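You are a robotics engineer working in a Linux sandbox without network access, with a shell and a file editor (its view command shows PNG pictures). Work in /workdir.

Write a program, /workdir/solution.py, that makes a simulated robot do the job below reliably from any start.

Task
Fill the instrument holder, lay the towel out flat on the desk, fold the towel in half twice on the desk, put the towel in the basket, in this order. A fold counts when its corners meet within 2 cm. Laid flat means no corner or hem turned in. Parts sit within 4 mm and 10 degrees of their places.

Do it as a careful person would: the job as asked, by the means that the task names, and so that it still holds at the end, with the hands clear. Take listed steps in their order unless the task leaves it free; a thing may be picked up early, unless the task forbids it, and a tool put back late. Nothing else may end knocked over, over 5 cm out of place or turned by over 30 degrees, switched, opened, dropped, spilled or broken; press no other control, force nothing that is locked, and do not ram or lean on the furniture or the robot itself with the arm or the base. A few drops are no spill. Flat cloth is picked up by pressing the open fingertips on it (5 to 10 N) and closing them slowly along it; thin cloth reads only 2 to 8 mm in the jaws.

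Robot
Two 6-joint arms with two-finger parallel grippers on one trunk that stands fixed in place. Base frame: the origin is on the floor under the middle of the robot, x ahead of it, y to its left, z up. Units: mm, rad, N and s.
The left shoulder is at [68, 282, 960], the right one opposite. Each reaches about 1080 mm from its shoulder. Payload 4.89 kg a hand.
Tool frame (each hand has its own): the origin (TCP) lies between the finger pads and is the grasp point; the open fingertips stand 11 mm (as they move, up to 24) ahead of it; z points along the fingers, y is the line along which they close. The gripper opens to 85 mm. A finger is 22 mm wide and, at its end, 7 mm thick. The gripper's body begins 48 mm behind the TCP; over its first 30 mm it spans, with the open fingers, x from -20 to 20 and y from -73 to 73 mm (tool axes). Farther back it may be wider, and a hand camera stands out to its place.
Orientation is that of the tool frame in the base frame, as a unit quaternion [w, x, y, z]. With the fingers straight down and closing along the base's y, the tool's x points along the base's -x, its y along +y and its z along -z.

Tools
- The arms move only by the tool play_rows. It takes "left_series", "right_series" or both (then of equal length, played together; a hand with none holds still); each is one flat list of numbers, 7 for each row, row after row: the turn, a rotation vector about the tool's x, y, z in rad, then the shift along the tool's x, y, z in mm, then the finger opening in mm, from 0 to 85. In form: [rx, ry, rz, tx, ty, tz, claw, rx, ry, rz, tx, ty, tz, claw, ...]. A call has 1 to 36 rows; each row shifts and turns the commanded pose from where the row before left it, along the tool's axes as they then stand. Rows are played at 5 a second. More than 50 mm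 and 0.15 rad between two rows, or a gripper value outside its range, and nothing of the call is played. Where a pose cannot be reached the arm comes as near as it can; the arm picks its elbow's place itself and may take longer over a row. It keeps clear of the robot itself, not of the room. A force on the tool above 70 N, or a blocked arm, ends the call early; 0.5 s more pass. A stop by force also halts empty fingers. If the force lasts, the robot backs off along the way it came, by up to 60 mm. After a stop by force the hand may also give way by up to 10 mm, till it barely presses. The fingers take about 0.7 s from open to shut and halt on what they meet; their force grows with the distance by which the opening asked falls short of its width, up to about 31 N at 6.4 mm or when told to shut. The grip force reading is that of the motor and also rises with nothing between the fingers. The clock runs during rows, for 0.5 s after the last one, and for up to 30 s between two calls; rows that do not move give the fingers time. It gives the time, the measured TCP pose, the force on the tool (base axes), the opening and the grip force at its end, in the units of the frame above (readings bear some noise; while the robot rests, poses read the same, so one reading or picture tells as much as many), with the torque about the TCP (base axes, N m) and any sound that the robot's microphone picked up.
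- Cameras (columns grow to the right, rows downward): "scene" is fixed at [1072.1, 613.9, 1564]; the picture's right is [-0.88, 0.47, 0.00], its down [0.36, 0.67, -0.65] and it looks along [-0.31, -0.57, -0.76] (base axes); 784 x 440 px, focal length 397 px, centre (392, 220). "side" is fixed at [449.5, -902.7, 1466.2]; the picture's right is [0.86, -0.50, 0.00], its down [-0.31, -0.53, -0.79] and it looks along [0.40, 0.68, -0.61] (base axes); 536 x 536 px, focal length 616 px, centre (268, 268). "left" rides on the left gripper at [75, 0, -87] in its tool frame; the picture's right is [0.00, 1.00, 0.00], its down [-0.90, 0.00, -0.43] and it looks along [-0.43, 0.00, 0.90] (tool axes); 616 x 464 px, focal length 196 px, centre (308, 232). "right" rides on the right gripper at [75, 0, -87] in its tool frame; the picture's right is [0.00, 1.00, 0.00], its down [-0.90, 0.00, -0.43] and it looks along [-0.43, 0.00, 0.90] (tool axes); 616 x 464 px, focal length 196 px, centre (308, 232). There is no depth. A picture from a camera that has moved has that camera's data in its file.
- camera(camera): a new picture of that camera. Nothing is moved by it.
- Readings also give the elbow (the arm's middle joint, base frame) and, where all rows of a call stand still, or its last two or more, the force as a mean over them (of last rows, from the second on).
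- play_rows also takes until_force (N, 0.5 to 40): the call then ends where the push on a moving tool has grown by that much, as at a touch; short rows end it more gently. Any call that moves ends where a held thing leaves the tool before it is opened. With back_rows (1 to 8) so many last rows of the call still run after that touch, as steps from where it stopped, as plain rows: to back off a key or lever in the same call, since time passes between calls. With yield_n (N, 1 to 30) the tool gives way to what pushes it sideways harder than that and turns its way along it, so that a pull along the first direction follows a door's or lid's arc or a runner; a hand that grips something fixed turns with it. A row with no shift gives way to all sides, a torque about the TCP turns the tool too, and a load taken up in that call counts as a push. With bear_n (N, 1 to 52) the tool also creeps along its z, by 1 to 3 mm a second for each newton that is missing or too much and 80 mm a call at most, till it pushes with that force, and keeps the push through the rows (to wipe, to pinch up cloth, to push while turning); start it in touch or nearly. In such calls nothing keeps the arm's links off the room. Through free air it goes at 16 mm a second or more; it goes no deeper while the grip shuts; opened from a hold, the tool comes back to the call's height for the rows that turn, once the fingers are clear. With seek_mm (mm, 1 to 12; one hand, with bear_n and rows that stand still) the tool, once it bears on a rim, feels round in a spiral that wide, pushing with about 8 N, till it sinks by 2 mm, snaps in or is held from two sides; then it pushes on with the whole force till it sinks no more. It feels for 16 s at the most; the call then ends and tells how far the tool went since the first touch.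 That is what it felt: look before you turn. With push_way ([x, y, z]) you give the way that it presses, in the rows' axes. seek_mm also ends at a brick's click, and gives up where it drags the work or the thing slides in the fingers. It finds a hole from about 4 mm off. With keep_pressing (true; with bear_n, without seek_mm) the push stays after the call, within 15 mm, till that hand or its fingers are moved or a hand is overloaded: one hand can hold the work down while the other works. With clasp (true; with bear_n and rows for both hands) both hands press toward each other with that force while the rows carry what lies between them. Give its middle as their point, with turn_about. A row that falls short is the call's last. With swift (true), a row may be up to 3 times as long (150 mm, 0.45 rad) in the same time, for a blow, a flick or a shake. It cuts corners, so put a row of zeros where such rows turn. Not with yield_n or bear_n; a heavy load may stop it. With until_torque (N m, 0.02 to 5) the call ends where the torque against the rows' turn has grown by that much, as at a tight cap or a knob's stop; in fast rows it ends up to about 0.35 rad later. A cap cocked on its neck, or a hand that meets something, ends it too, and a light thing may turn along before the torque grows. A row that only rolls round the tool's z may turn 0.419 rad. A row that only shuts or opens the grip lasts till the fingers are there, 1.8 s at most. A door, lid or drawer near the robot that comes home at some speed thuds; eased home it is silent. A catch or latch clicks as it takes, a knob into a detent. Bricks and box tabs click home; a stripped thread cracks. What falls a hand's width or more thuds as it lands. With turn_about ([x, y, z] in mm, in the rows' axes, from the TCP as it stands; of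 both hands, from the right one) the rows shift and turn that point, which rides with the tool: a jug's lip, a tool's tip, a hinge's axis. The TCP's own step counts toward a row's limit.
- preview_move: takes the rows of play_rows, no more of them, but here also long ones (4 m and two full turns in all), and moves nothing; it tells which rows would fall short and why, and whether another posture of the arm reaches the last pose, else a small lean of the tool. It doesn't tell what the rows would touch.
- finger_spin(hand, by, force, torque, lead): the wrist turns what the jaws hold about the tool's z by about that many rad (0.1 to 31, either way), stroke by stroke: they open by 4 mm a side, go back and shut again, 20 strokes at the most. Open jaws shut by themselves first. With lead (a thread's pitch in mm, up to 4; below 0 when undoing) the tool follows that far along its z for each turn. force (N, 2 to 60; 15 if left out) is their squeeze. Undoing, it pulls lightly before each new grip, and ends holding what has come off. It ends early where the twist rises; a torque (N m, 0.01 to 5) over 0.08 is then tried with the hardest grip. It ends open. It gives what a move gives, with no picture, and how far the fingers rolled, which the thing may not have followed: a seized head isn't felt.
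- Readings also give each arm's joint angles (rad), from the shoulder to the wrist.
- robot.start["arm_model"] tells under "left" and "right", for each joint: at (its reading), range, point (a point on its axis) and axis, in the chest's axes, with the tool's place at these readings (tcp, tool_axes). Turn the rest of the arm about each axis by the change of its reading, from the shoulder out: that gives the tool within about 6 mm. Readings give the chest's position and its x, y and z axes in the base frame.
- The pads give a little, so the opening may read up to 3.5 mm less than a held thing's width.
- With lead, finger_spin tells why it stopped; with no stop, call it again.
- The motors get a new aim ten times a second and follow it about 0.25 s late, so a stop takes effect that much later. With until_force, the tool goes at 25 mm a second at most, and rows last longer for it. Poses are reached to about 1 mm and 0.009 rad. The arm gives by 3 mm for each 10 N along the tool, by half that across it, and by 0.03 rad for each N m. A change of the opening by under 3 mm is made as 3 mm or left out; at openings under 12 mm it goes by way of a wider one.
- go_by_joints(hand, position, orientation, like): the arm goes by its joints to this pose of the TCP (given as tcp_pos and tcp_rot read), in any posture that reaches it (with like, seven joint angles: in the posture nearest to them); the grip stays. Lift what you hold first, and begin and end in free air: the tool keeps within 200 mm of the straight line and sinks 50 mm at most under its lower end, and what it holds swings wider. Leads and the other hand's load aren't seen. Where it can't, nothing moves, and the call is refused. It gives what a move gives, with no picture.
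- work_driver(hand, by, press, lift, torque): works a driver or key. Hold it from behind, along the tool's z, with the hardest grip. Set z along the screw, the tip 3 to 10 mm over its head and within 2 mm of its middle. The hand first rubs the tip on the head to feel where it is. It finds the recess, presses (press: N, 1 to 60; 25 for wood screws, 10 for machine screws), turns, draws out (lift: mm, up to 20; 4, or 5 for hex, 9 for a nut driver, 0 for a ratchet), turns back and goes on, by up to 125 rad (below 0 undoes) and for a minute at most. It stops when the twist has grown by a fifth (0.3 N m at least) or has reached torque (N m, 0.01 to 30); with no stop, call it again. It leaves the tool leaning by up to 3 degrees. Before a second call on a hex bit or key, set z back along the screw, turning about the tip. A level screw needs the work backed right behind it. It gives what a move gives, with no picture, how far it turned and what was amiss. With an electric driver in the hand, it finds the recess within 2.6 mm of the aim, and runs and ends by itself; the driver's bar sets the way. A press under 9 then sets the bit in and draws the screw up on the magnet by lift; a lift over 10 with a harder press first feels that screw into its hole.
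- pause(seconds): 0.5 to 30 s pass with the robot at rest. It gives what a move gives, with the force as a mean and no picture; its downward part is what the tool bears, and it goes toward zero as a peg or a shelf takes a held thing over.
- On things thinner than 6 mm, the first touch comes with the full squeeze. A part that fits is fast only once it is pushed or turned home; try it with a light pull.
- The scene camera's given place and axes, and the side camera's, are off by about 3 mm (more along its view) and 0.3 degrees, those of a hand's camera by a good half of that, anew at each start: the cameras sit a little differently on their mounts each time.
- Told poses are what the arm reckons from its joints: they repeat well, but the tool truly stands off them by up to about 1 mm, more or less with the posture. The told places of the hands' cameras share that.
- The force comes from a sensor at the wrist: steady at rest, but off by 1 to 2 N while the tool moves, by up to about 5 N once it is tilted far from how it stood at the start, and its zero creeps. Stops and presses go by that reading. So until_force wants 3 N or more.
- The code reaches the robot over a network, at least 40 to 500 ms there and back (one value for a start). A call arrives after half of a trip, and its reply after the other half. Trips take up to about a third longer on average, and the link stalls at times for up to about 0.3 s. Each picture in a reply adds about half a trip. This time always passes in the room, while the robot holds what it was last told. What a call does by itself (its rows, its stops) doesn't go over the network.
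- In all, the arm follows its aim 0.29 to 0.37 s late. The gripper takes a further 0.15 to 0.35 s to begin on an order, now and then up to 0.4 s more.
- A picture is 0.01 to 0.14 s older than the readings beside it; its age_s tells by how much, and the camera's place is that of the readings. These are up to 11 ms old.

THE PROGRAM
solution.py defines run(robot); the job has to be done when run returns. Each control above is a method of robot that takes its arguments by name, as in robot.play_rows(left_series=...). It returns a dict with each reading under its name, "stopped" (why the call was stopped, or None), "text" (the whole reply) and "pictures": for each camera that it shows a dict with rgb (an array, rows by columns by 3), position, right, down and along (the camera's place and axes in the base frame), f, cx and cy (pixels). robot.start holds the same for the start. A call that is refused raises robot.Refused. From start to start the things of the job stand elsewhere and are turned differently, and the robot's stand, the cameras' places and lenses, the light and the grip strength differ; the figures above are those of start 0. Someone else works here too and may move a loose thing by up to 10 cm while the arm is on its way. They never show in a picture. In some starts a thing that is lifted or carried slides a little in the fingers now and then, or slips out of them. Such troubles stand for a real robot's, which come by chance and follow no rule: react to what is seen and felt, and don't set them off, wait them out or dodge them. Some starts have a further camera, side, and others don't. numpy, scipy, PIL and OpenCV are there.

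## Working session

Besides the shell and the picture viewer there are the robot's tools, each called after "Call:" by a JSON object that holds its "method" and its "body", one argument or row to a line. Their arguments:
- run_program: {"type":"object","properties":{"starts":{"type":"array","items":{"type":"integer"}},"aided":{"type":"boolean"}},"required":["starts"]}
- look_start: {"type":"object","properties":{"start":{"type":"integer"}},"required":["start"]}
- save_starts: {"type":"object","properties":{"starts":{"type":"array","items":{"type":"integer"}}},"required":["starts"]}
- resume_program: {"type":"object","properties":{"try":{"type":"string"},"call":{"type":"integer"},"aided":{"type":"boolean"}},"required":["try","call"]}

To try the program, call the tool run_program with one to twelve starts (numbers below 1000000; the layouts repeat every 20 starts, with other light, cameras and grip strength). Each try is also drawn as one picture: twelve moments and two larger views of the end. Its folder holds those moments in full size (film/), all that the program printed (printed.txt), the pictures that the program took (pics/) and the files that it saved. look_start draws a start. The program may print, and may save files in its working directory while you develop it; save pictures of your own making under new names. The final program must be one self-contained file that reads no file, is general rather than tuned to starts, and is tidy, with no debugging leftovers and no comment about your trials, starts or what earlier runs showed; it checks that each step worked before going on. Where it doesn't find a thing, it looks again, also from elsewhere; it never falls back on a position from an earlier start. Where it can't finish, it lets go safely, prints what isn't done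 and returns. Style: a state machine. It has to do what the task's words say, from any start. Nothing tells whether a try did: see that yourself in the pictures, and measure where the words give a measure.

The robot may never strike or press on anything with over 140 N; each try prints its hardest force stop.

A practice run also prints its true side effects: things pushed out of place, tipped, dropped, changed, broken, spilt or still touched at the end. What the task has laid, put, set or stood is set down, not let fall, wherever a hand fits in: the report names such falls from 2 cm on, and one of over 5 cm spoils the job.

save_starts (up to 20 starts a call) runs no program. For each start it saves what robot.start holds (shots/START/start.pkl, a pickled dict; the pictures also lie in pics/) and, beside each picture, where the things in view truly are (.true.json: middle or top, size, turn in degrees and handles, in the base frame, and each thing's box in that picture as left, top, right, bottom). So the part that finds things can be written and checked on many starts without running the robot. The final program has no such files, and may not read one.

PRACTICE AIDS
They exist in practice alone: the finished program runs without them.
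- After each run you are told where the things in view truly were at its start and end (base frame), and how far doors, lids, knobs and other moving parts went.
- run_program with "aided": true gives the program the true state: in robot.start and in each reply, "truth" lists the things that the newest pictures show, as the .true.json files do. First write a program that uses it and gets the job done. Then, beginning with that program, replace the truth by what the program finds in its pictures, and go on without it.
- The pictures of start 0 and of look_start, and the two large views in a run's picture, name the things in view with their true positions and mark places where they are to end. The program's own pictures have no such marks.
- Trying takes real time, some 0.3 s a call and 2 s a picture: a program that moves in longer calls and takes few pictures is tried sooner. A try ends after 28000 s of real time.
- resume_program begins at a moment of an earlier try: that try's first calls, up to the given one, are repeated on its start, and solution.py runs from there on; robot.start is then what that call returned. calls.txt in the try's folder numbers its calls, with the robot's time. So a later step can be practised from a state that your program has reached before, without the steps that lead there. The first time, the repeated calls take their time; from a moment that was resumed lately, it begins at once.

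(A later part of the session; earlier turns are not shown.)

```bash
cd /workdir; ls; ls runs | tail -20; wc -l src/*.py
```

```text
dev
pics
runs
shots
solution.py
src
start0
v
015_start106
016_start1
016_start15
016_start16
016_start17
016_start3
016_start8
017_start10
017_start26
017_start3
017_start46
017_start6
017_start8
018_start10
018_start26
018_start3
018_start30
018_start46
018_start6
018_start8
   22 src/00_head.py
  208 src/10_geometry.py
  146 src/20_view.py
  341 src/30_rigid.py
  106 src/35_cloth.py
  103 src/40_robot.py
  112 src/45_desk.py
  183 src/50_holder.py
  111 src/60_towel.py
  244 src/65_towel_states.py
   58 src/90_main.py
 1634 total
```

```bash
cd /workdir; cat src/00_head.py src/10_geometry.py src/20_view.py
```

```text
"""Fill the instrument holder, spread the towel, fold it twice and put it in the basket.

The job is a state machine (class Job, at the end).  Every state looks first, acts, and
checks the outcome by camera, jaw width or force before it names the next state.
Units are mm, rad and N; a pose is a 4 x 4 matrix in the base frame.
"""
import itertools

import cv2
import numpy as np
from scipy import ndimage
from scipy.spatial import ConvexHull
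from scipy.spatial.transform import Rotation

SIDE = {"left": 1, "right": -1}
OTHER = {"left": "right", "right": "left"}
UP = np.array([0.0, 0.0, 1.0])
OPEN = 85.0


class Setback(Exception):
    """A step did not work; the state machine lets go, looks again and retries."""
# ---------------------------------------------------------------------------- geometry

def unit(v):
    v = np.asarray(v, float)
    return v / np.maximum(np.linalg.norm(v, axis=-1, keepdims=True), 1e-9)


def dist(a, b):
    """Distance seen from above."""
    return np.linalg.norm(np.asarray(a)[..., :2] - np.asarray(b)[..., :2], axis=-1)


def wrap(angle):
    return (angle + np.pi) % (2 * np.pi) - np.pi


def heading(v):
    return np.arctan2(v[1], v[0])


def towards(angle):
    return np.array([np.cos(angle), np.sin(angle)])


def across(v):
    """The vector(s) turned by a quarter turn to the left."""
    v = np.asarray(v)
    return np.stack([-v[..., 1], v[..., 0]], -1)


def at(xy, z):
    """The point(s) xy at height z."""
    xy = np.asarray(xy, float)[..., :2]
    return np.concatenate([xy, np.broadcast_to(z, xy.shape[:-1])[..., None]], -1)


def turn(rotvec):
    return Rotation.from_rotvec(rotvec).as_matrix()


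def rotvec(matrix):
    return Rotation.from_matrix(matrix[:3, :3]).as_rotvec()


def pose(position=(0, 0, 0), rotation=np.eye(3)):
    matrix = np.eye(4)
    matrix[:3, :3], matrix[:3, 3] = rotation[:3, :3], position
    return matrix


def upright(xy, z, yaw):
    return pose(at(xy, z), turn(UP * yaw))


def nudge(six):
    """The pose of a small shift (first three numbers) and turn (last three)."""
    return pose(six[:3], turn(six[3:]))


def shifted(matrix, by):
    return pose(matrix[:3, 3] + by, matrix)


def at_height(matrix, z):
    return pose(at(matrix[:3, 3], z), matrix)


def inverse(matrix):
    return pose(-matrix[:3, :3].T @ matrix[:3, 3], matrix[:3, :3].T)


def apply(matrix, points):
    return np.asarray(points, float) @ matrix[:3, :3].T + matrix[:3, 3]


def blend(a, b, share):
    """The pose that lies this share of the way from a to b."""
    return pose(a[:3, 3] + share * (b[:3, 3] - a[:3, 3]),
                a[:3, :3] @ turn(share * rotvec(inverse(a) @ b)))


def pointing(yaw, lean=0.0, lean_to=None):
    """Fingers down, the camera looking along yaw, the fingertips swung out towards lean_to."""
    way = towards(yaw if lean_to is None else lean_to)
    return turn(-lean * at(across(way), 0.0)) @ turn(UP * yaw) @ np.diag([-1.0, 1.0, -1.0])


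def box_outline(length, width):
    return np.array([[1, 1], [-1, 1], [-1, -1], [1, -1]]) * [length / 2, width / 2]


def circle(radius, count=40):
    return radius * towards(np.linspace(0, 2 * np.pi, count, endpoint=False)).T


def footprint(place, outline):
    return apply(place, at(outline, 0.0))[:, :2]


def hull_of(points):
    """The anticlockwise convex outline of the points, seen from above."""
    points = np.asarray(points)[:, :2]
    return points[ConvexHull(points).vertices]


def outside(points, polygon):
    """How far each point lies outside a convex anticlockwise polygon (negative: inside)."""
    normals = -across(unit(np.roll(polygon, -1, 0) - polygon))
    return (np.asarray(points)[..., :2] @ normals.T - (polygon * normals).sum(1)).max(-1)


class Space:
    """The room between things that stand on the desk, each given by its corner points."""

    def __init__(self, things):
        self.things = [(hull_of(thing), thing[:, 2].max()) for thing in things]

    def near(self, points, within):
        """For each thing, how far beside it and above it the points lie that may be that near."""
        for hull, top in self.things:
            low = points[((points[:, :2] > hull.min(0) - within).all(1)
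                          & (points < at(hull.max(0), top) + within).all(1))]
            if len(low):
                yield outside(low, hull), low[:, 2] - top

    def room(self, points, most=25.0):
        """The least distance of the points from any thing."""
        return min([most] + [np.maximum(beside, above).min() for beside, above in self.near(points, most)])

    def lift(self, points, margin):
        """How far the points have to rise to keep this margin from all things."""
        return max([0.0] + [margin - above[beside < margin].min(initial=margin)
                            for beside, above in self.near(points, margin)])


# ------------------------------------------------------------------ the robot's own shape

def fingertip(opening):
    """How far the fingertips stand ahead of the TCP: they swing forward as they shut."""
    return 11 + 0.546 * (np.sqrt(57.15 ** 2 - (min(opening, OPEN) / 2 + 4) ** 2) - 33.2)


def gripper_pieces(opening):
    """Convex pieces of fingers and palm, as corner points in the tool frame."""
    tip, half = fingertip(opening), opening / 2
    links = [(11, [(half, tip), (half + 8, tip), (half, tip - 38), (half + 10, tip - 38)]),
             (14, [(half + 4, tip - 22), (half + 15, tip - 22), (half, tip - 48),
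                   (half + 31, tip - 48), (half + 31, tip - 60)]),
             (20, [(half - 2, tip - 46), (half + 29, tip - 52), (73, -80), (5, -80)])]
    pieces = [[(x, side * y, z) for x in (-depth, depth) for y, z in section]
              for side in (1, -1) for depth, section in links]
    pieces.append([(x, y, z) for y in (-30, 30)
                   for x, z in ((-20, -52), (20, -52), (38, -70), (38, -86), (-30, -86))])
    return [np.array(piece, float) for piece in pieces]


def hand_points(opening):
    """Points all over the hand, camera and wrist included, in the tool frame."""
    cube = np.array(list(itertools.product((-1, 1), repeat=3)), float)
    pieces = gripper_pieces(opening) + [cube * 23 + (84, 0, -104), cube * 26 + (-52, 0, -125),
                                        cube * (38, 38, 60) + (0, 0, -150)]
    return np.vstack(pieces + [(piece[:, None] * 2 + piece).reshape(-1, 3) / 3 for piece in pieces])


class Arm:
    """What one arm can reach, from the link lengths that the robot reports."""

    def __init__(self, start, hand):
        model = start["arm_model"][hand]
        point, axis = np.array(model["point"]), np.array(model["axis"])
        self.base = point[0] + start["chest position"]
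        self.offset = (point[5] - point[0]) @ axis[1]
        self.wrist = abs((point[6] - point[5]) @ axis[5])
        self.tool = abs((model["tcp"] - point[5]) @ axis[6])
        self.length = sum(np.linalg.norm(np.cross(point[b] - point[a], axis[1]))
                          for a, b in ((1, 3), (3, 4)))

    def posture(self, goal):
        """Reach to spare, roll of the last joint, and height of the wrist's lowest joint."""
        z = goal[:3, 2]
        centre = goal[:3, 3] - self.tool * z - self.base
        pan = heading(centre) - np.arcsin(np.clip(self.offset / np.hypot(*centre[:2]), -1, 1))
        link = unit(np.cross(z, at(across(towards(pan)), 0.0)))
        forearm_end = centre - self.wrist * link
        spare = self.length - np.hypot(forearm_end[:2] @ towards(pan), forearm_end[2])
        roll = np.arctan2(np.cross(link, goal[:3, 0]) @ z, -link @ goal[:3, 0])
        return spare, roll, min(centre[2], forearm_end[2]) + self.base[2]

    def reaches(self, goal, spare=10.0):
        left, roll, _ = self.posture(goal)
        return left > spare and abs(roll) < 2.9

    def outward(self, position):
        return heading(np.asarray(position)[:2] - self.base[:2])

    def leaned(self, goal, spare=14.0, pivot=None, most=1.4):
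        """The pose swung outward about the pivot (or its TCP) just enough to come within reach."""
        pivot = goal[:3, 3] if pivot is None else pivot
        axis = -at(across(towards(self.outward(pivot))), 0.0)
        best = (-np.inf, goal)
        for lean in np.arange(0, most + 0.01, 0.02):
            option = pose(pivot, turn(axis * lean)) @ shifted(goal, -pivot) if lean else goal
            left = self.posture(option)[0]
            if left > spare:
                return option
            if left > best[0]:
                best = (left, option)
        return best[1]
# ---------------------------------------------------------------------------- pictures

def ramp(value, none, full):
    """A soft threshold: 0 at 'none', 1 at 'full'."""
    return np.clip((value - none) / (full - none), 0, 1)


def sample(image, pixels):
    """The image's values at these (column, row) places; 0 outside it."""
    grid = np.asarray(pixels, np.float32)
    flat = np.clip(grid.reshape(len(grid), -1, 2), -1e4, 1e4)
    values = cv2.remap(image, flat[..., 0], flat[..., 1], cv2.INTER_LINEAR)
    return values.reshape(grid.shape[:-1] + image.shape[2:])


def line_ways(image, faint, clear):
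    """The direction of the image's edges as two images, the cosine and sine of twice its angle."""
    slope = np.atleast_3d(cv2.Sobel(image, -1, 1, 0) + 1j * cv2.Sobel(image, -1, 0, 1)) / 8
    square = (slope ** 2).mean(-1)
    square *= ramp(np.sqrt(abs(square)), faint, clear) / (abs(square) + 1e-9)
    return np.float32([square.real, square.imag])


class View:
    """One picture with its camera.  'free' marks the pixels that the own hand does not hide."""

    def __init__(self, picture, mount=np.eye(4), tool=None, opening=OPEN):
        axes = np.array([picture[name] for name in ("right", "down", "along")], float).T
        self.told = pose(picture["position"], turn(rotvec(axes)))
        self.camera = self.told @ mount
        self.tool, self.colours = tool, {}
        self.focal = picture["f"]
        self.centre = np.array([picture["cx"], picture["cy"]]) - 0.5
        self.rgb = cv2.GaussianBlur(np.asarray(picture["rgb"], np.float32), (0, 0), 0.8)
        self.free = np.ones(self.rgb.shape[:2], np.float32)
        if tool is not None:
            for piece in gripper_pieces(opening):
                self.free *= 1 - self.shadow(apply(tool, piece), grow=5)
        red, green, blue = np.moveaxis(np.log(self.rgb + 8), -1, 0)
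        tones = np.dstack([green, red - green, blue - green])
        wood = (self.free > 0) & (abs(tones[..., 1] - 0.3) < 0.22) & (tones[..., 2] < -0.2)
        desk = np.median(tones[wood], 0) if wood.sum() > 2000 else (4.7, 0.26, -0.45)
        # Brightness, redness and blueness against the desk's wood, which cancels colour casts.
        self.light, self.red, self.blue = np.moveaxis(tones - np.float32(desk), -1, 0).copy()

    @property
    def position(self):
        return self.camera[:3, 3]

    def pixels(self, seen):
        """Pixels of points given in the camera's frame."""
        return self.centre + self.focal * seen[..., :2] / np.maximum(seen[..., 2:], 1.0)

    def project(self, points):
        return self.pixels(apply(inverse(self.camera), points))

    def rays(self, pixels):
        return unit(at((np.asarray(pixels) - self.centre) / self.focal, 1.0)) @ self.camera[:3, :3].T

    def on_plane(self, pixels, z):
        rays = self.rays(pixels)
        return self.position + rays * (z - self.position[2]) / np.minimum(rays[..., 2:], -1e-3)

    def shadow(self, points, grow=0):
        """Mask of the pixels that a convex thing with these corners covers."""
        mask = np.zeros(self.rgb.shape[:2], np.float32)
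        hull = cv2.convexHull(np.clip(self.project(points), -3e3, 3e3).round().astype(np.int32))
        cv2.fillConvexPoly(mask, hull, 1.0)
        if grow:
            cv2.polylines(mask, [hull], True, 1.0, 2 * grow)
        return mask

    def colour(self, name):
        """How well each pixel agrees with a material, from 0 to 1."""
        if name not in self.colours:
            self.colours[name] = np.float32(self.match(name))
        return self.colours[name]

    def match(self, name):
        light, red, blue = self.light, self.red, self.blue
        if name == "red":
            return ramp(red, 0.05, 0.25) * ramp(blue, 0.15, 0.32)
        if name == "towel":  # red with a pale sheen; 0.5 lies midway on a blurred border
            tint = (red + 0.6 * blue) * ramp(blue, 0.0, 0.15)
            border = np.maximum(0.42 * cv2.dilate(tint, np.ones((7, 7))), 0.17)
            return np.maximum(ramp(tint, 0, 2 * border), cv2.erode(tint, np.ones((5, 5))) > 0.17)
        if name == "green":
            return ramp(red, -0.38, -0.55)
        if name == "brass":
            return ramp(blue, -0.3, -0.6) * ramp(red, -0.3, -0.15)
        if name == "pale wood":
            return ramp(light, 0.08, 0.28) * ramp(blue, 0.25, 0.13) * ramp(red, -0.35, -0.22)
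        if name == "desk":
            return ramp(abs(red), 0.24, 0.14) * ramp(abs(blue), 0.3, 0.2)
        grey = ramp(abs(red + 0.28), 0.2, 0.1) * ramp(blue, 0.14, 0.27)
        if name == "dark":
            return grey * ramp(light, 0.15, -0.25)
        if name == "white":
            return grey * ramp(light, -0.25, 0.1)
        return grey


class Grid:
    """A map of the desk seen from above; rows run along x and columns along y."""

    def __init__(self, low, high, step):
        self.low, self.step = np.array(low[:2], float), step
        axes = [np.arange(a, b, step) for a, b in zip(low[:2], high[:2])]
        self.xy = np.stack(np.meshgrid(*axes, indexing="ij"), -1)

    @classmethod
    def around(cls, centre, radius, step):
        return cls(np.asarray(centre)[:2] - radius, np.asarray(centre)[:2] + radius, step)

    def cells(self, xy):
        """(column, row) of places on the desk."""
        return ((np.asarray(xy)[..., :2] - self.low) / self.step)[..., ::-1]

    def places(self, cells):
        return np.asarray(cells, float)[..., ::-1] * self.step + self.low

    def merge(self, views, images, z):
        """The mean of the images laid on the level z, and how many views see each cell."""
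        total = count = 0
        for view, image in zip(views, images):
            pixels = view.project(at(self.xy, z))
            free = sample(view.free, pixels)
            total, count = total + free * sample(np.float32(image), pixels), count + free
        return total / np.maximum(count, 0.5), count

    def colour(self, views, name, z):
        return self.merge(views, [view.colour(name) for view in views], z)[0]

    def lines(self, views, z):
        """The direction of the edges that the pictures agree on at the level z."""
        total = count = 0
        for view in views:
            pixels = view.project(at(self.xy, z))
            free = cv2.erode(sample(view.free, pixels), np.ones((3, 3)))
            total = total + free * line_ways(np.log(sample(view.rgb, pixels) + 20), 0.02, 0.07)
            count = count + free
        return total / np.maximum(count, 0.5)


LEFT_HALF = Grid((560, -260), (1120, 640), 3)
RIGHT_HALF = Grid((520, -780), (1150, 0), 4)
```

```bash
cd /workdir; cat src/35_cloth.py src/40_robot.py src/60_towel.py
```

```text
# ------------------------------------------------------------------ the towel in pictures

class Corner:
    """A tip of the towel's outline.  'merit' is high for a clean, square corner of one layer."""

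    def __init__(self, place, edges, merit):
        self.place, self.edges, self.merit = place, edges, merit
        self.inward = unit(edges[0] + edges[1])


def fit_line(points):
    """A point of the best line through the points, and its direction from first to last."""
    middle = points.mean(0)
    way = np.linalg.svd(points - middle, full_matrices=False)[2][0]
    return middle, way if way @ (points[-1] - points[0]) > 0 else -way


def crossing(first, second):
    (a, u), (b, v) = first, second
    return a + u * ((b - a) @ across(v)) / (u @ across(v) or 1e-6)


class Cloth:
    """The towel's outline in one picture, laid on the level z."""
    length, width = 450.0, 298.0
    spacing = 2.0

    def __init__(self, view, z, hidden=()):
        """hidden: corner points of things that may hide the towel, or be taken for it."""
        self.view, self.z = view, z
        self.free = view.free.copy()
        for thing in hidden:
            self.free *= 1 - view.shadow(thing, grow=2)
        red = view.colour("towel") * self.free
        _, labels, stats, _ = cv2.connectedComponentsWithStats(
            cv2.morphologyEx(np.uint8(red > 0.5), cv2.MORPH_OPEN, np.ones((3, 3))))
        if len(stats) < 2 or stats[1:, 4].max() < 500:
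            raise Setback("the towel is not in view")
        near = ndimage.binary_dilation(labels == 1 + stats[1:, 4].argmax(), iterations=3)
        fine = cv2.resize(red * near, None, fx=3, fy=3, interpolation=cv2.INTER_LINEAR)
        contours = cv2.findContours(np.uint8(fine > 0.5), cv2.RETR_EXTERNAL, cv2.CHAIN_APPROX_NONE)[0]
        points = view.on_plane((max(contours, key=len)[:, 0] - 1) / 3, z)[:, :2].clip(-2500, 2500)
        points = ndimage.gaussian_filter1d(points, 1.5, axis=0, mode="wrap")
        self.area = (across(points) * np.roll(points, -1, 0)).sum() / 2
        if self.area < 0:
            self.area, points = -self.area, points[::-1]
        run = np.r_[0, np.cumsum(dist(points[1:], points[:-1]))]
        marks = np.arange(0, run[-1], self.spacing)
        self.outline = np.stack([np.interp(marks, run, values) for values in points.T], 1)
        self.sure = sample(cv2.erode(self.free, np.ones((7, 7)), borderValue=0),
                           view.project(at(self.outline, z))) > 0.5
        moments = cv2.moments(np.float32(self.outline))
        self.middle = np.array([moments["m10"], moments["m01"]]) / moments["m00"]

    def stretch(self, index, first, last):
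        """Indices of the outline from 'first' to 'last' mm after the given point."""
        return (index + np.linspace(first, last, 1 + int(abs(last - first) / self.spacing))
                / self.spacing).round().astype(int) % len(self.outline)

    def roughness(self, place, edges):
        """How much the shading varies just inside a corner: folds and other layers show."""
        steps = np.arange(7.0, 44.0, 3.0)
        inside = [place + a * edges[0] + b * edges[1] for a in steps for b in steps if a + b < 54]
        return np.std(sample(self.view.light, self.view.project(at(inside, self.z))))

    def corners(self):
        """The tips of the outline, the most corner-like first."""
        shift = int(22 / self.spacing)
        before, after = (unit(np.roll(self.outline, way * shift, 0) - self.outline) for way in (1, -1))
        angle = np.arctan2((across(after) * before).sum(1), (after * before).sum(1)) % (2 * np.pi)
        sharpest = ndimage.minimum_filter1d(angle, 2 * shift + 1, mode="wrap")
        found = []
        for index in np.flatnonzero((angle == sharpest) & (angle < 2.45)):
            if not self.sure[self.stretch(index, -20, 20)].all():
                continue
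            lines = [fit_line(self.outline[self.stretch(index, 6 * way, 30 * way)]) for way in (-1, 1)]
            place, edges = crossing(*lines), [way for _, way in lines]
            blunt = dist(self.outline, place).min()
            straight = []
            for way, (point, edge) in zip((-1, 1), lines):
                off = abs((self.outline[self.stretch(index, 0, 120 * way)] - point) @ across(edge))
                run = np.arange(len(off)) * self.spacing
                straight.append(run[(run > 8) & (off > 2.5 + 0.12 * run)].min(initial=120))
            merit = (ramp(abs(np.arccos(edges[0] @ edges[1]) - 1.53), 0.85, 0.15)
                     * ramp(blunt, 14, 4) * ramp(min(straight), 0, 60)
                     * (0.3 + 0.7 * ramp(self.roughness(place, edges), 0.22, 0.05)))
            found.append(Corner(place if blunt < 5 else self.outline[index], edges, merit))
        return sorted(found, key=lambda corner: -corner.merit)

    def tip(self, outward):
        """The corner that lies farthest this way; blur rounds it off a little in the picture."""
        return self.outline[(self.outline @ outward - 1e4 * ~self.sure).argmax()] + 1.5 * unit(outward)

    def quad(self):
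        """Four corners, anticlockwise from the near right one, and how far the outline strays.

        Returns the corners, how much of each is missing, and the largest bulge or dent of a side.
        """
        box = hull_of(cv2.boxPoints(cv2.minAreaRect(np.float32(self.outline))).astype(float))
        outward = unit(unit(box - np.roll(box, 1, 0)) + unit(box - np.roll(box, -1, 0)))
        outward = np.roll(outward, -outward.sum(1).argmin(), 0)
        corners = np.array([
            crossing(*(fit_line(self.outline[self.stretch(index, 16 * way, 90 * way)]) for way in (-1, 1)))
            for index in (self.outline @ outward.T).argmax(0)])
        missing = np.array([dist(self.outline, corner).min() for corner in corners])
        return corners, missing, abs(outside(self.outline, corners)).max()
# ------------------------------------------------------------------------- the controls

class Rig:
    """The robot's controls, in terms of poses in the base frame."""

    def __init__(self, robot):
        self.robot, self.reading = robot, robot.start
        self.arms = {hand: Arm(robot.start, hand) for hand in SIDE}
        self.claw = {hand: OPEN for hand in SIDE}        # the opening that the next rows ask for
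        self.mount = {hand: np.eye(4) for hand in SIDE}  # how each camera sits off its told pose
        self.eye = {}

    def tool(self, hand):
        w, x, y, z = self.reading[hand + "_tcp_rot"]
        return pose(self.reading[hand + "_tcp_pos"], Rotation.from_quat([x, y, z, w]).as_matrix())

    def where(self, hand):
        return self.tool(hand)[:3, 3]

    def width(self, hand):
        return self.reading[hand + "_grip_width"]

    def force(self, hand):
        return np.array(self.reading.get(hand + "_mean force", self.reading[hand + "_force"]))

    def play(self, paths, **options):
        """Play equally long lists of (pose, opening); returns why they stopped early, if they did."""
        for first in range(0, len(next(iter(paths.values()))), 36):
            series = {}
            for hand, path in paths.items():
                last, rows = self.tool(hand), []
                for goal, opening in path[first:first + 36]:
                    step = inverse(last) @ goal
                    rows += [*rotvec(step), *step[:3, 3], opening]
                    last, self.claw[hand] = goal, opening
                series[hand + "_series"] = [float(value) for value in rows]
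            self.reading = self.robot.play_rows(**series, **options)
            if self.reading["stopped"]:
                return self.reading["stopped"]
        return None

    def leg(self, start, goal, step, swing):
        """Poses, row by row, on straight lines; where the reach runs out the fingers swing outward."""
        rows = 1
        for _ in range(8):
            paths = {hand: [self.arms[hand].leaned(blend(start[hand], goal[hand], (row + 1) / rows), 3)
                            for row in range(rows)] for hand in start}
            steps = [inverse(a) @ b for hand, path in paths.items() for a, b in zip([start[hand]] + path, path)]
            size = max(max(np.linalg.norm(one[:3, 3]) / step, np.linalg.norm(rotvec(one)) / swing)
                       for one in steps)
            if size <= 1:
                return paths
            rows = int(rows * size) + 1
            if rows > 150:
                break
        raise Setback("a place is out of reach")

    def move(self, *stations, step=45.0, swing=0.14, still=0, **options):
        """Go through stations, each of which gives a pose for one or both hands."""
        last = {hand: self.tool(hand) for station in stations for hand in station}
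        paths = {hand: [] for hand in last}
        for station in stations:
            for hand, poses in self.leg(last, {**last, **station}, step, swing).items():
                paths[hand] += [(goal, self.claw[hand]) for goal in poses]
                last[hand] = poses[-1]
        stopped = self.play({hand: path + path[-1:] * still for hand, path in paths.items()}, **options)
        if stopped and "until_force" not in options:
            raise Setback("a move ended early: " + stopped)
        return stopped

    def route(self, hand, goal, height):
        """Up, over and down to the goal; the wrist turns the way that stays within its range."""
        a, b = (at_height(end, max(height, end[2, 3])) for end in (self.tool(hand), goal))
        middle = blend(a, b, 0.5)
        rolls = [self.arms[hand].posture(station)[1] for station in (a, middle, b)]
        if abs(wrap(rolls[1] - (rolls[0] + rolls[2]) / 2)) > np.pi / 2:
            middle = pose(middle[:3, 3], turn(UP * np.pi) @ middle[:3, :3])
        return [a, middle, b, goal]

    def travel(self, goals, height, still=1):
        routes = [self.route(hand, goal, height) for hand, goal in goals.items()]
        self.move(*(dict(zip(goals, poses)) for poses in zip(*routes)), still=still)

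    def go(self, hand, *poses, **options):
        return self.move(*({hand: goal} for goal in poses), **options)

    def jaws(self, hands, opening, rows=1, still=0, **options):
        """Work the fingers of these hands, over so many rows, while the arms stand."""
        paths = {}
        for hand in hands:
            openings = np.linspace(self.width(hand), opening, rows + 1)[1:].clip(0, OPEN)
            paths[hand] = [(self.tool(hand), value) for value in [*openings] + [opening] * still]
        return self.play(paths, **options)

    def rest(self, seconds=0.5):
        self.reading = self.robot.pause(seconds=seconds)

    def look(self, hand):
        """A picture from this hand's camera, placed by the tool's told pose."""
        picture, tool = dict(self.robot.camera(camera=hand)["pictures"][hand]), self.tool(hand)
        eye = self.eye.setdefault(hand, apply(inverse(tool), picture["position"]))
        picture["position"] = apply(tool, eye)
        return View(picture, self.mount[hand], tool, self.width(hand))
# --------------------------------------------------------------------- handling the towel

class TowelHands:
    """What the hands can do with cloth: look at it, pinch it, slide it and clamp it."""
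    overhang = 20.0  # of a hem that is to be clamped at the desk's edge

    def __init__(self, rig, desk):
        self.rig, self.desk = rig, desk
        self.bounds = self.lane = None  # y of the sides and middle of the strip between basket and holder
        self.flip = {}  # 0 or pi: each hand's yaw against the way in which its corner points inward
        self.layers = 1

    def tip(self, hand, xy, height, yaw=None, lean=0.0, lean_to=0.0):
        """The pose with the shut fingertips at this place; by default the camera is on the outside."""
        point = at(xy, self.desk.z + height)
        way = pointing(-SIDE[hand] * np.pi / 2 if yaw is None else yaw, lean, lean_to)
        return self.rig.arms[hand].leaned(pose(point, way) @ pose(-fingertip(0) * UP), 8, pivot=point)

    def farthest(self, y, lean):
        """The x up to which the left fingertips reach on the desk without leaning more than this."""
        return max(x for x in range(600, 1100, 5) if self.tip("left", (x, y), 10)[2, 2] < -np.cos(lean))

    def aside(self, hand, by=340):
        return self.tip(hand, (self.desk.edge + 90, np.clip(self.lane + by * SIDE[hand], -500, 400)), 240)

    def outline(self, hand):
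        other = self.rig.tool(OTHER[hand])
        fingers = [apply(other, piece) for piece in gripper_pieces(5) if other[2, 3] < self.desk.z + 250]
        return Cloth(self.rig.look(hand), self.desk.z + 1 + 3 * self.layers, self.desk.things() + fingers)

    def overview(self):
        """The towel's whole outline from above; looks from elsewhere if part of it is out of view."""
        middle, cloth = np.array([self.desk.edge + 140 + 85 / self.layers, self.lane]), None
        self.rig.claw["right"] = OPEN
        for height in (255, 300, 360):
            self.rig.travel({"left": self.aside("left"), "right": self.tip("right", middle + (0, 30), height)},
                            self.desk.z + 150)
            try:
                cloth = self.outline("right")
            except Setback:
                continue
            if cloth.sure.mean() > 0.9:
                break
            middle = np.clip(cloth.middle, (700, -400), (850, 50))
        if cloth is None:
            raise Setback("the towel is not on the desk")
        return cloth

    def pinch_poses(self, hand, corners):
        """Poses for pinching across these corners where the open fingers have room on the desk."""
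        arm, space, points = self.rig.arms[hand], Space(self.desk.things()), hand_points(54)
        for corner, flip in itertools.product(corners, (0.0, np.pi)):
            yaw = wrap(heading(corner.inward) + flip)
            goal = self.tip(hand, corner.place + 17 * corner.inward, 0, yaw)
            on_desk = apply(goal, [(0, -28, 20), (0, 28, 20)])[:, 0].min() > self.desk.edge - 4
            if (on_desk and arm.reaches(goal, 4) and goal[2, 2] < -0.85 and -2.7 < SIDE[hand] * yaw < 0.9
                    and space.room(apply(goal, points)) > 3):
                LOG("corner", hand, corner.place, corner.merit, np.degrees(heading(corner.inward)), flip)  #DBG
                yield goal, flip

    def pinch(self, hand, corners):
        """Press the open fingertips on the first corner that they can take, and shut them along it."""
        rig = self.rig
        goal, self.flip[hand] = next(self.pinch_poses(hand, corners), (None, 0.0))
        if goal is None:
            raise Setback("the %s hand cannot get at the towel" % hand)
        rig.claw[hand] = 54.0
        rig.travel({hand: shifted(goal, 40 * UP)}, self.desk.z + 150)
        rig.go(hand, shifted(goal, -20 * UP), step=5, until_force=4)
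        rig.jaws([hand], 0.0, rows=5, still=2, bear_n=6)
        LOG("pinched", hand, rig.width(hand), rig.where(hand))  #DBG
        if rig.width(hand) < 1:
            raise Setback("the %s hand pinched no cloth" % hand)

    def slide(self, spots, shift, angle):
        """Press on the towel at a left and a right spot, shift it, and turn it about their middle."""
        rig, middle = self.rig, np.mean(spots, 0)

        def stance(moved, turned, height):
            ways = [turn(UP * turned)[:2, :2] @ (spot - middle) for spot in spots]
            return {hand: self.tip(hand, middle + moved * shift + way, height,
                                   -side * np.pi / 2 + turned - angle / 2, 0.2, heading(-way))
                    for (hand, side), way in zip(SIDE.items(), ways)}

        low = 4 + 3.5 * self.layers
        rig.claw.update(left=6.0, right=6.0)
        rig.travel(stance(0, 0, 70), self.desk.z + 150, still=0)
        rig.move(stance(0, 0, low), step=20)
        rig.jaws(SIDE, 6.0, rows=3, bear_n=6)
        sunk = {hand: rig.where(hand) - goal[:3, 3] for hand, goal in stance(0, 0, low).items()}
        shares = np.linspace(0, 1, 7) if abs(angle) > 0.5 else [1]
        rig.move(*({hand: shifted(goal, sunk[hand]) for hand, goal in stance(1, share * angle, low).items()}
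                   for share in shares), step=10, still=1, bear_n=6)
        rig.move({hand: shifted(rig.tool(hand), 40 * UP) for hand in SIDE}, step=20)

    def clamp(self, places):
        """Take the hem that overhangs the desk's edge between the pads, each hand at its y."""
        rig = self.rig
        goals = {hand: self.tip(hand, (self.desk.edge - 1, y), 2.5 + 1.5 * self.layers, lean=0.8)
                 for hand, y in places.items()}
        rig.claw.update(dict.fromkeys(places, 52.0 + 5 * self.layers))
        rig.travel({hand: shifted(goal, (-45, 0, 70)) for hand, goal in goals.items()}, 0, still=0)
        rig.move({hand: shifted(goal, (-35, 0, 0)) for hand, goal in goals.items()}, goals, step=25, still=1)
        rig.jaws(places, 0.0, rows=3, still=2)
        LOG("clamped", self.layers, [rig.width(hand) for hand in places])  #DBG
        if min(rig.width(hand) for hand in places) < 1.2 * self.layers:
            raise Setback("the hem is not in the jaws")

    def release(self, hands, opening, away):
        self.rig.jaws(hands, opening, rows=2, still=2)
        self.rig.move({hand: shifted(self.rig.tool(hand), away) for hand in hands}, step=20)
```

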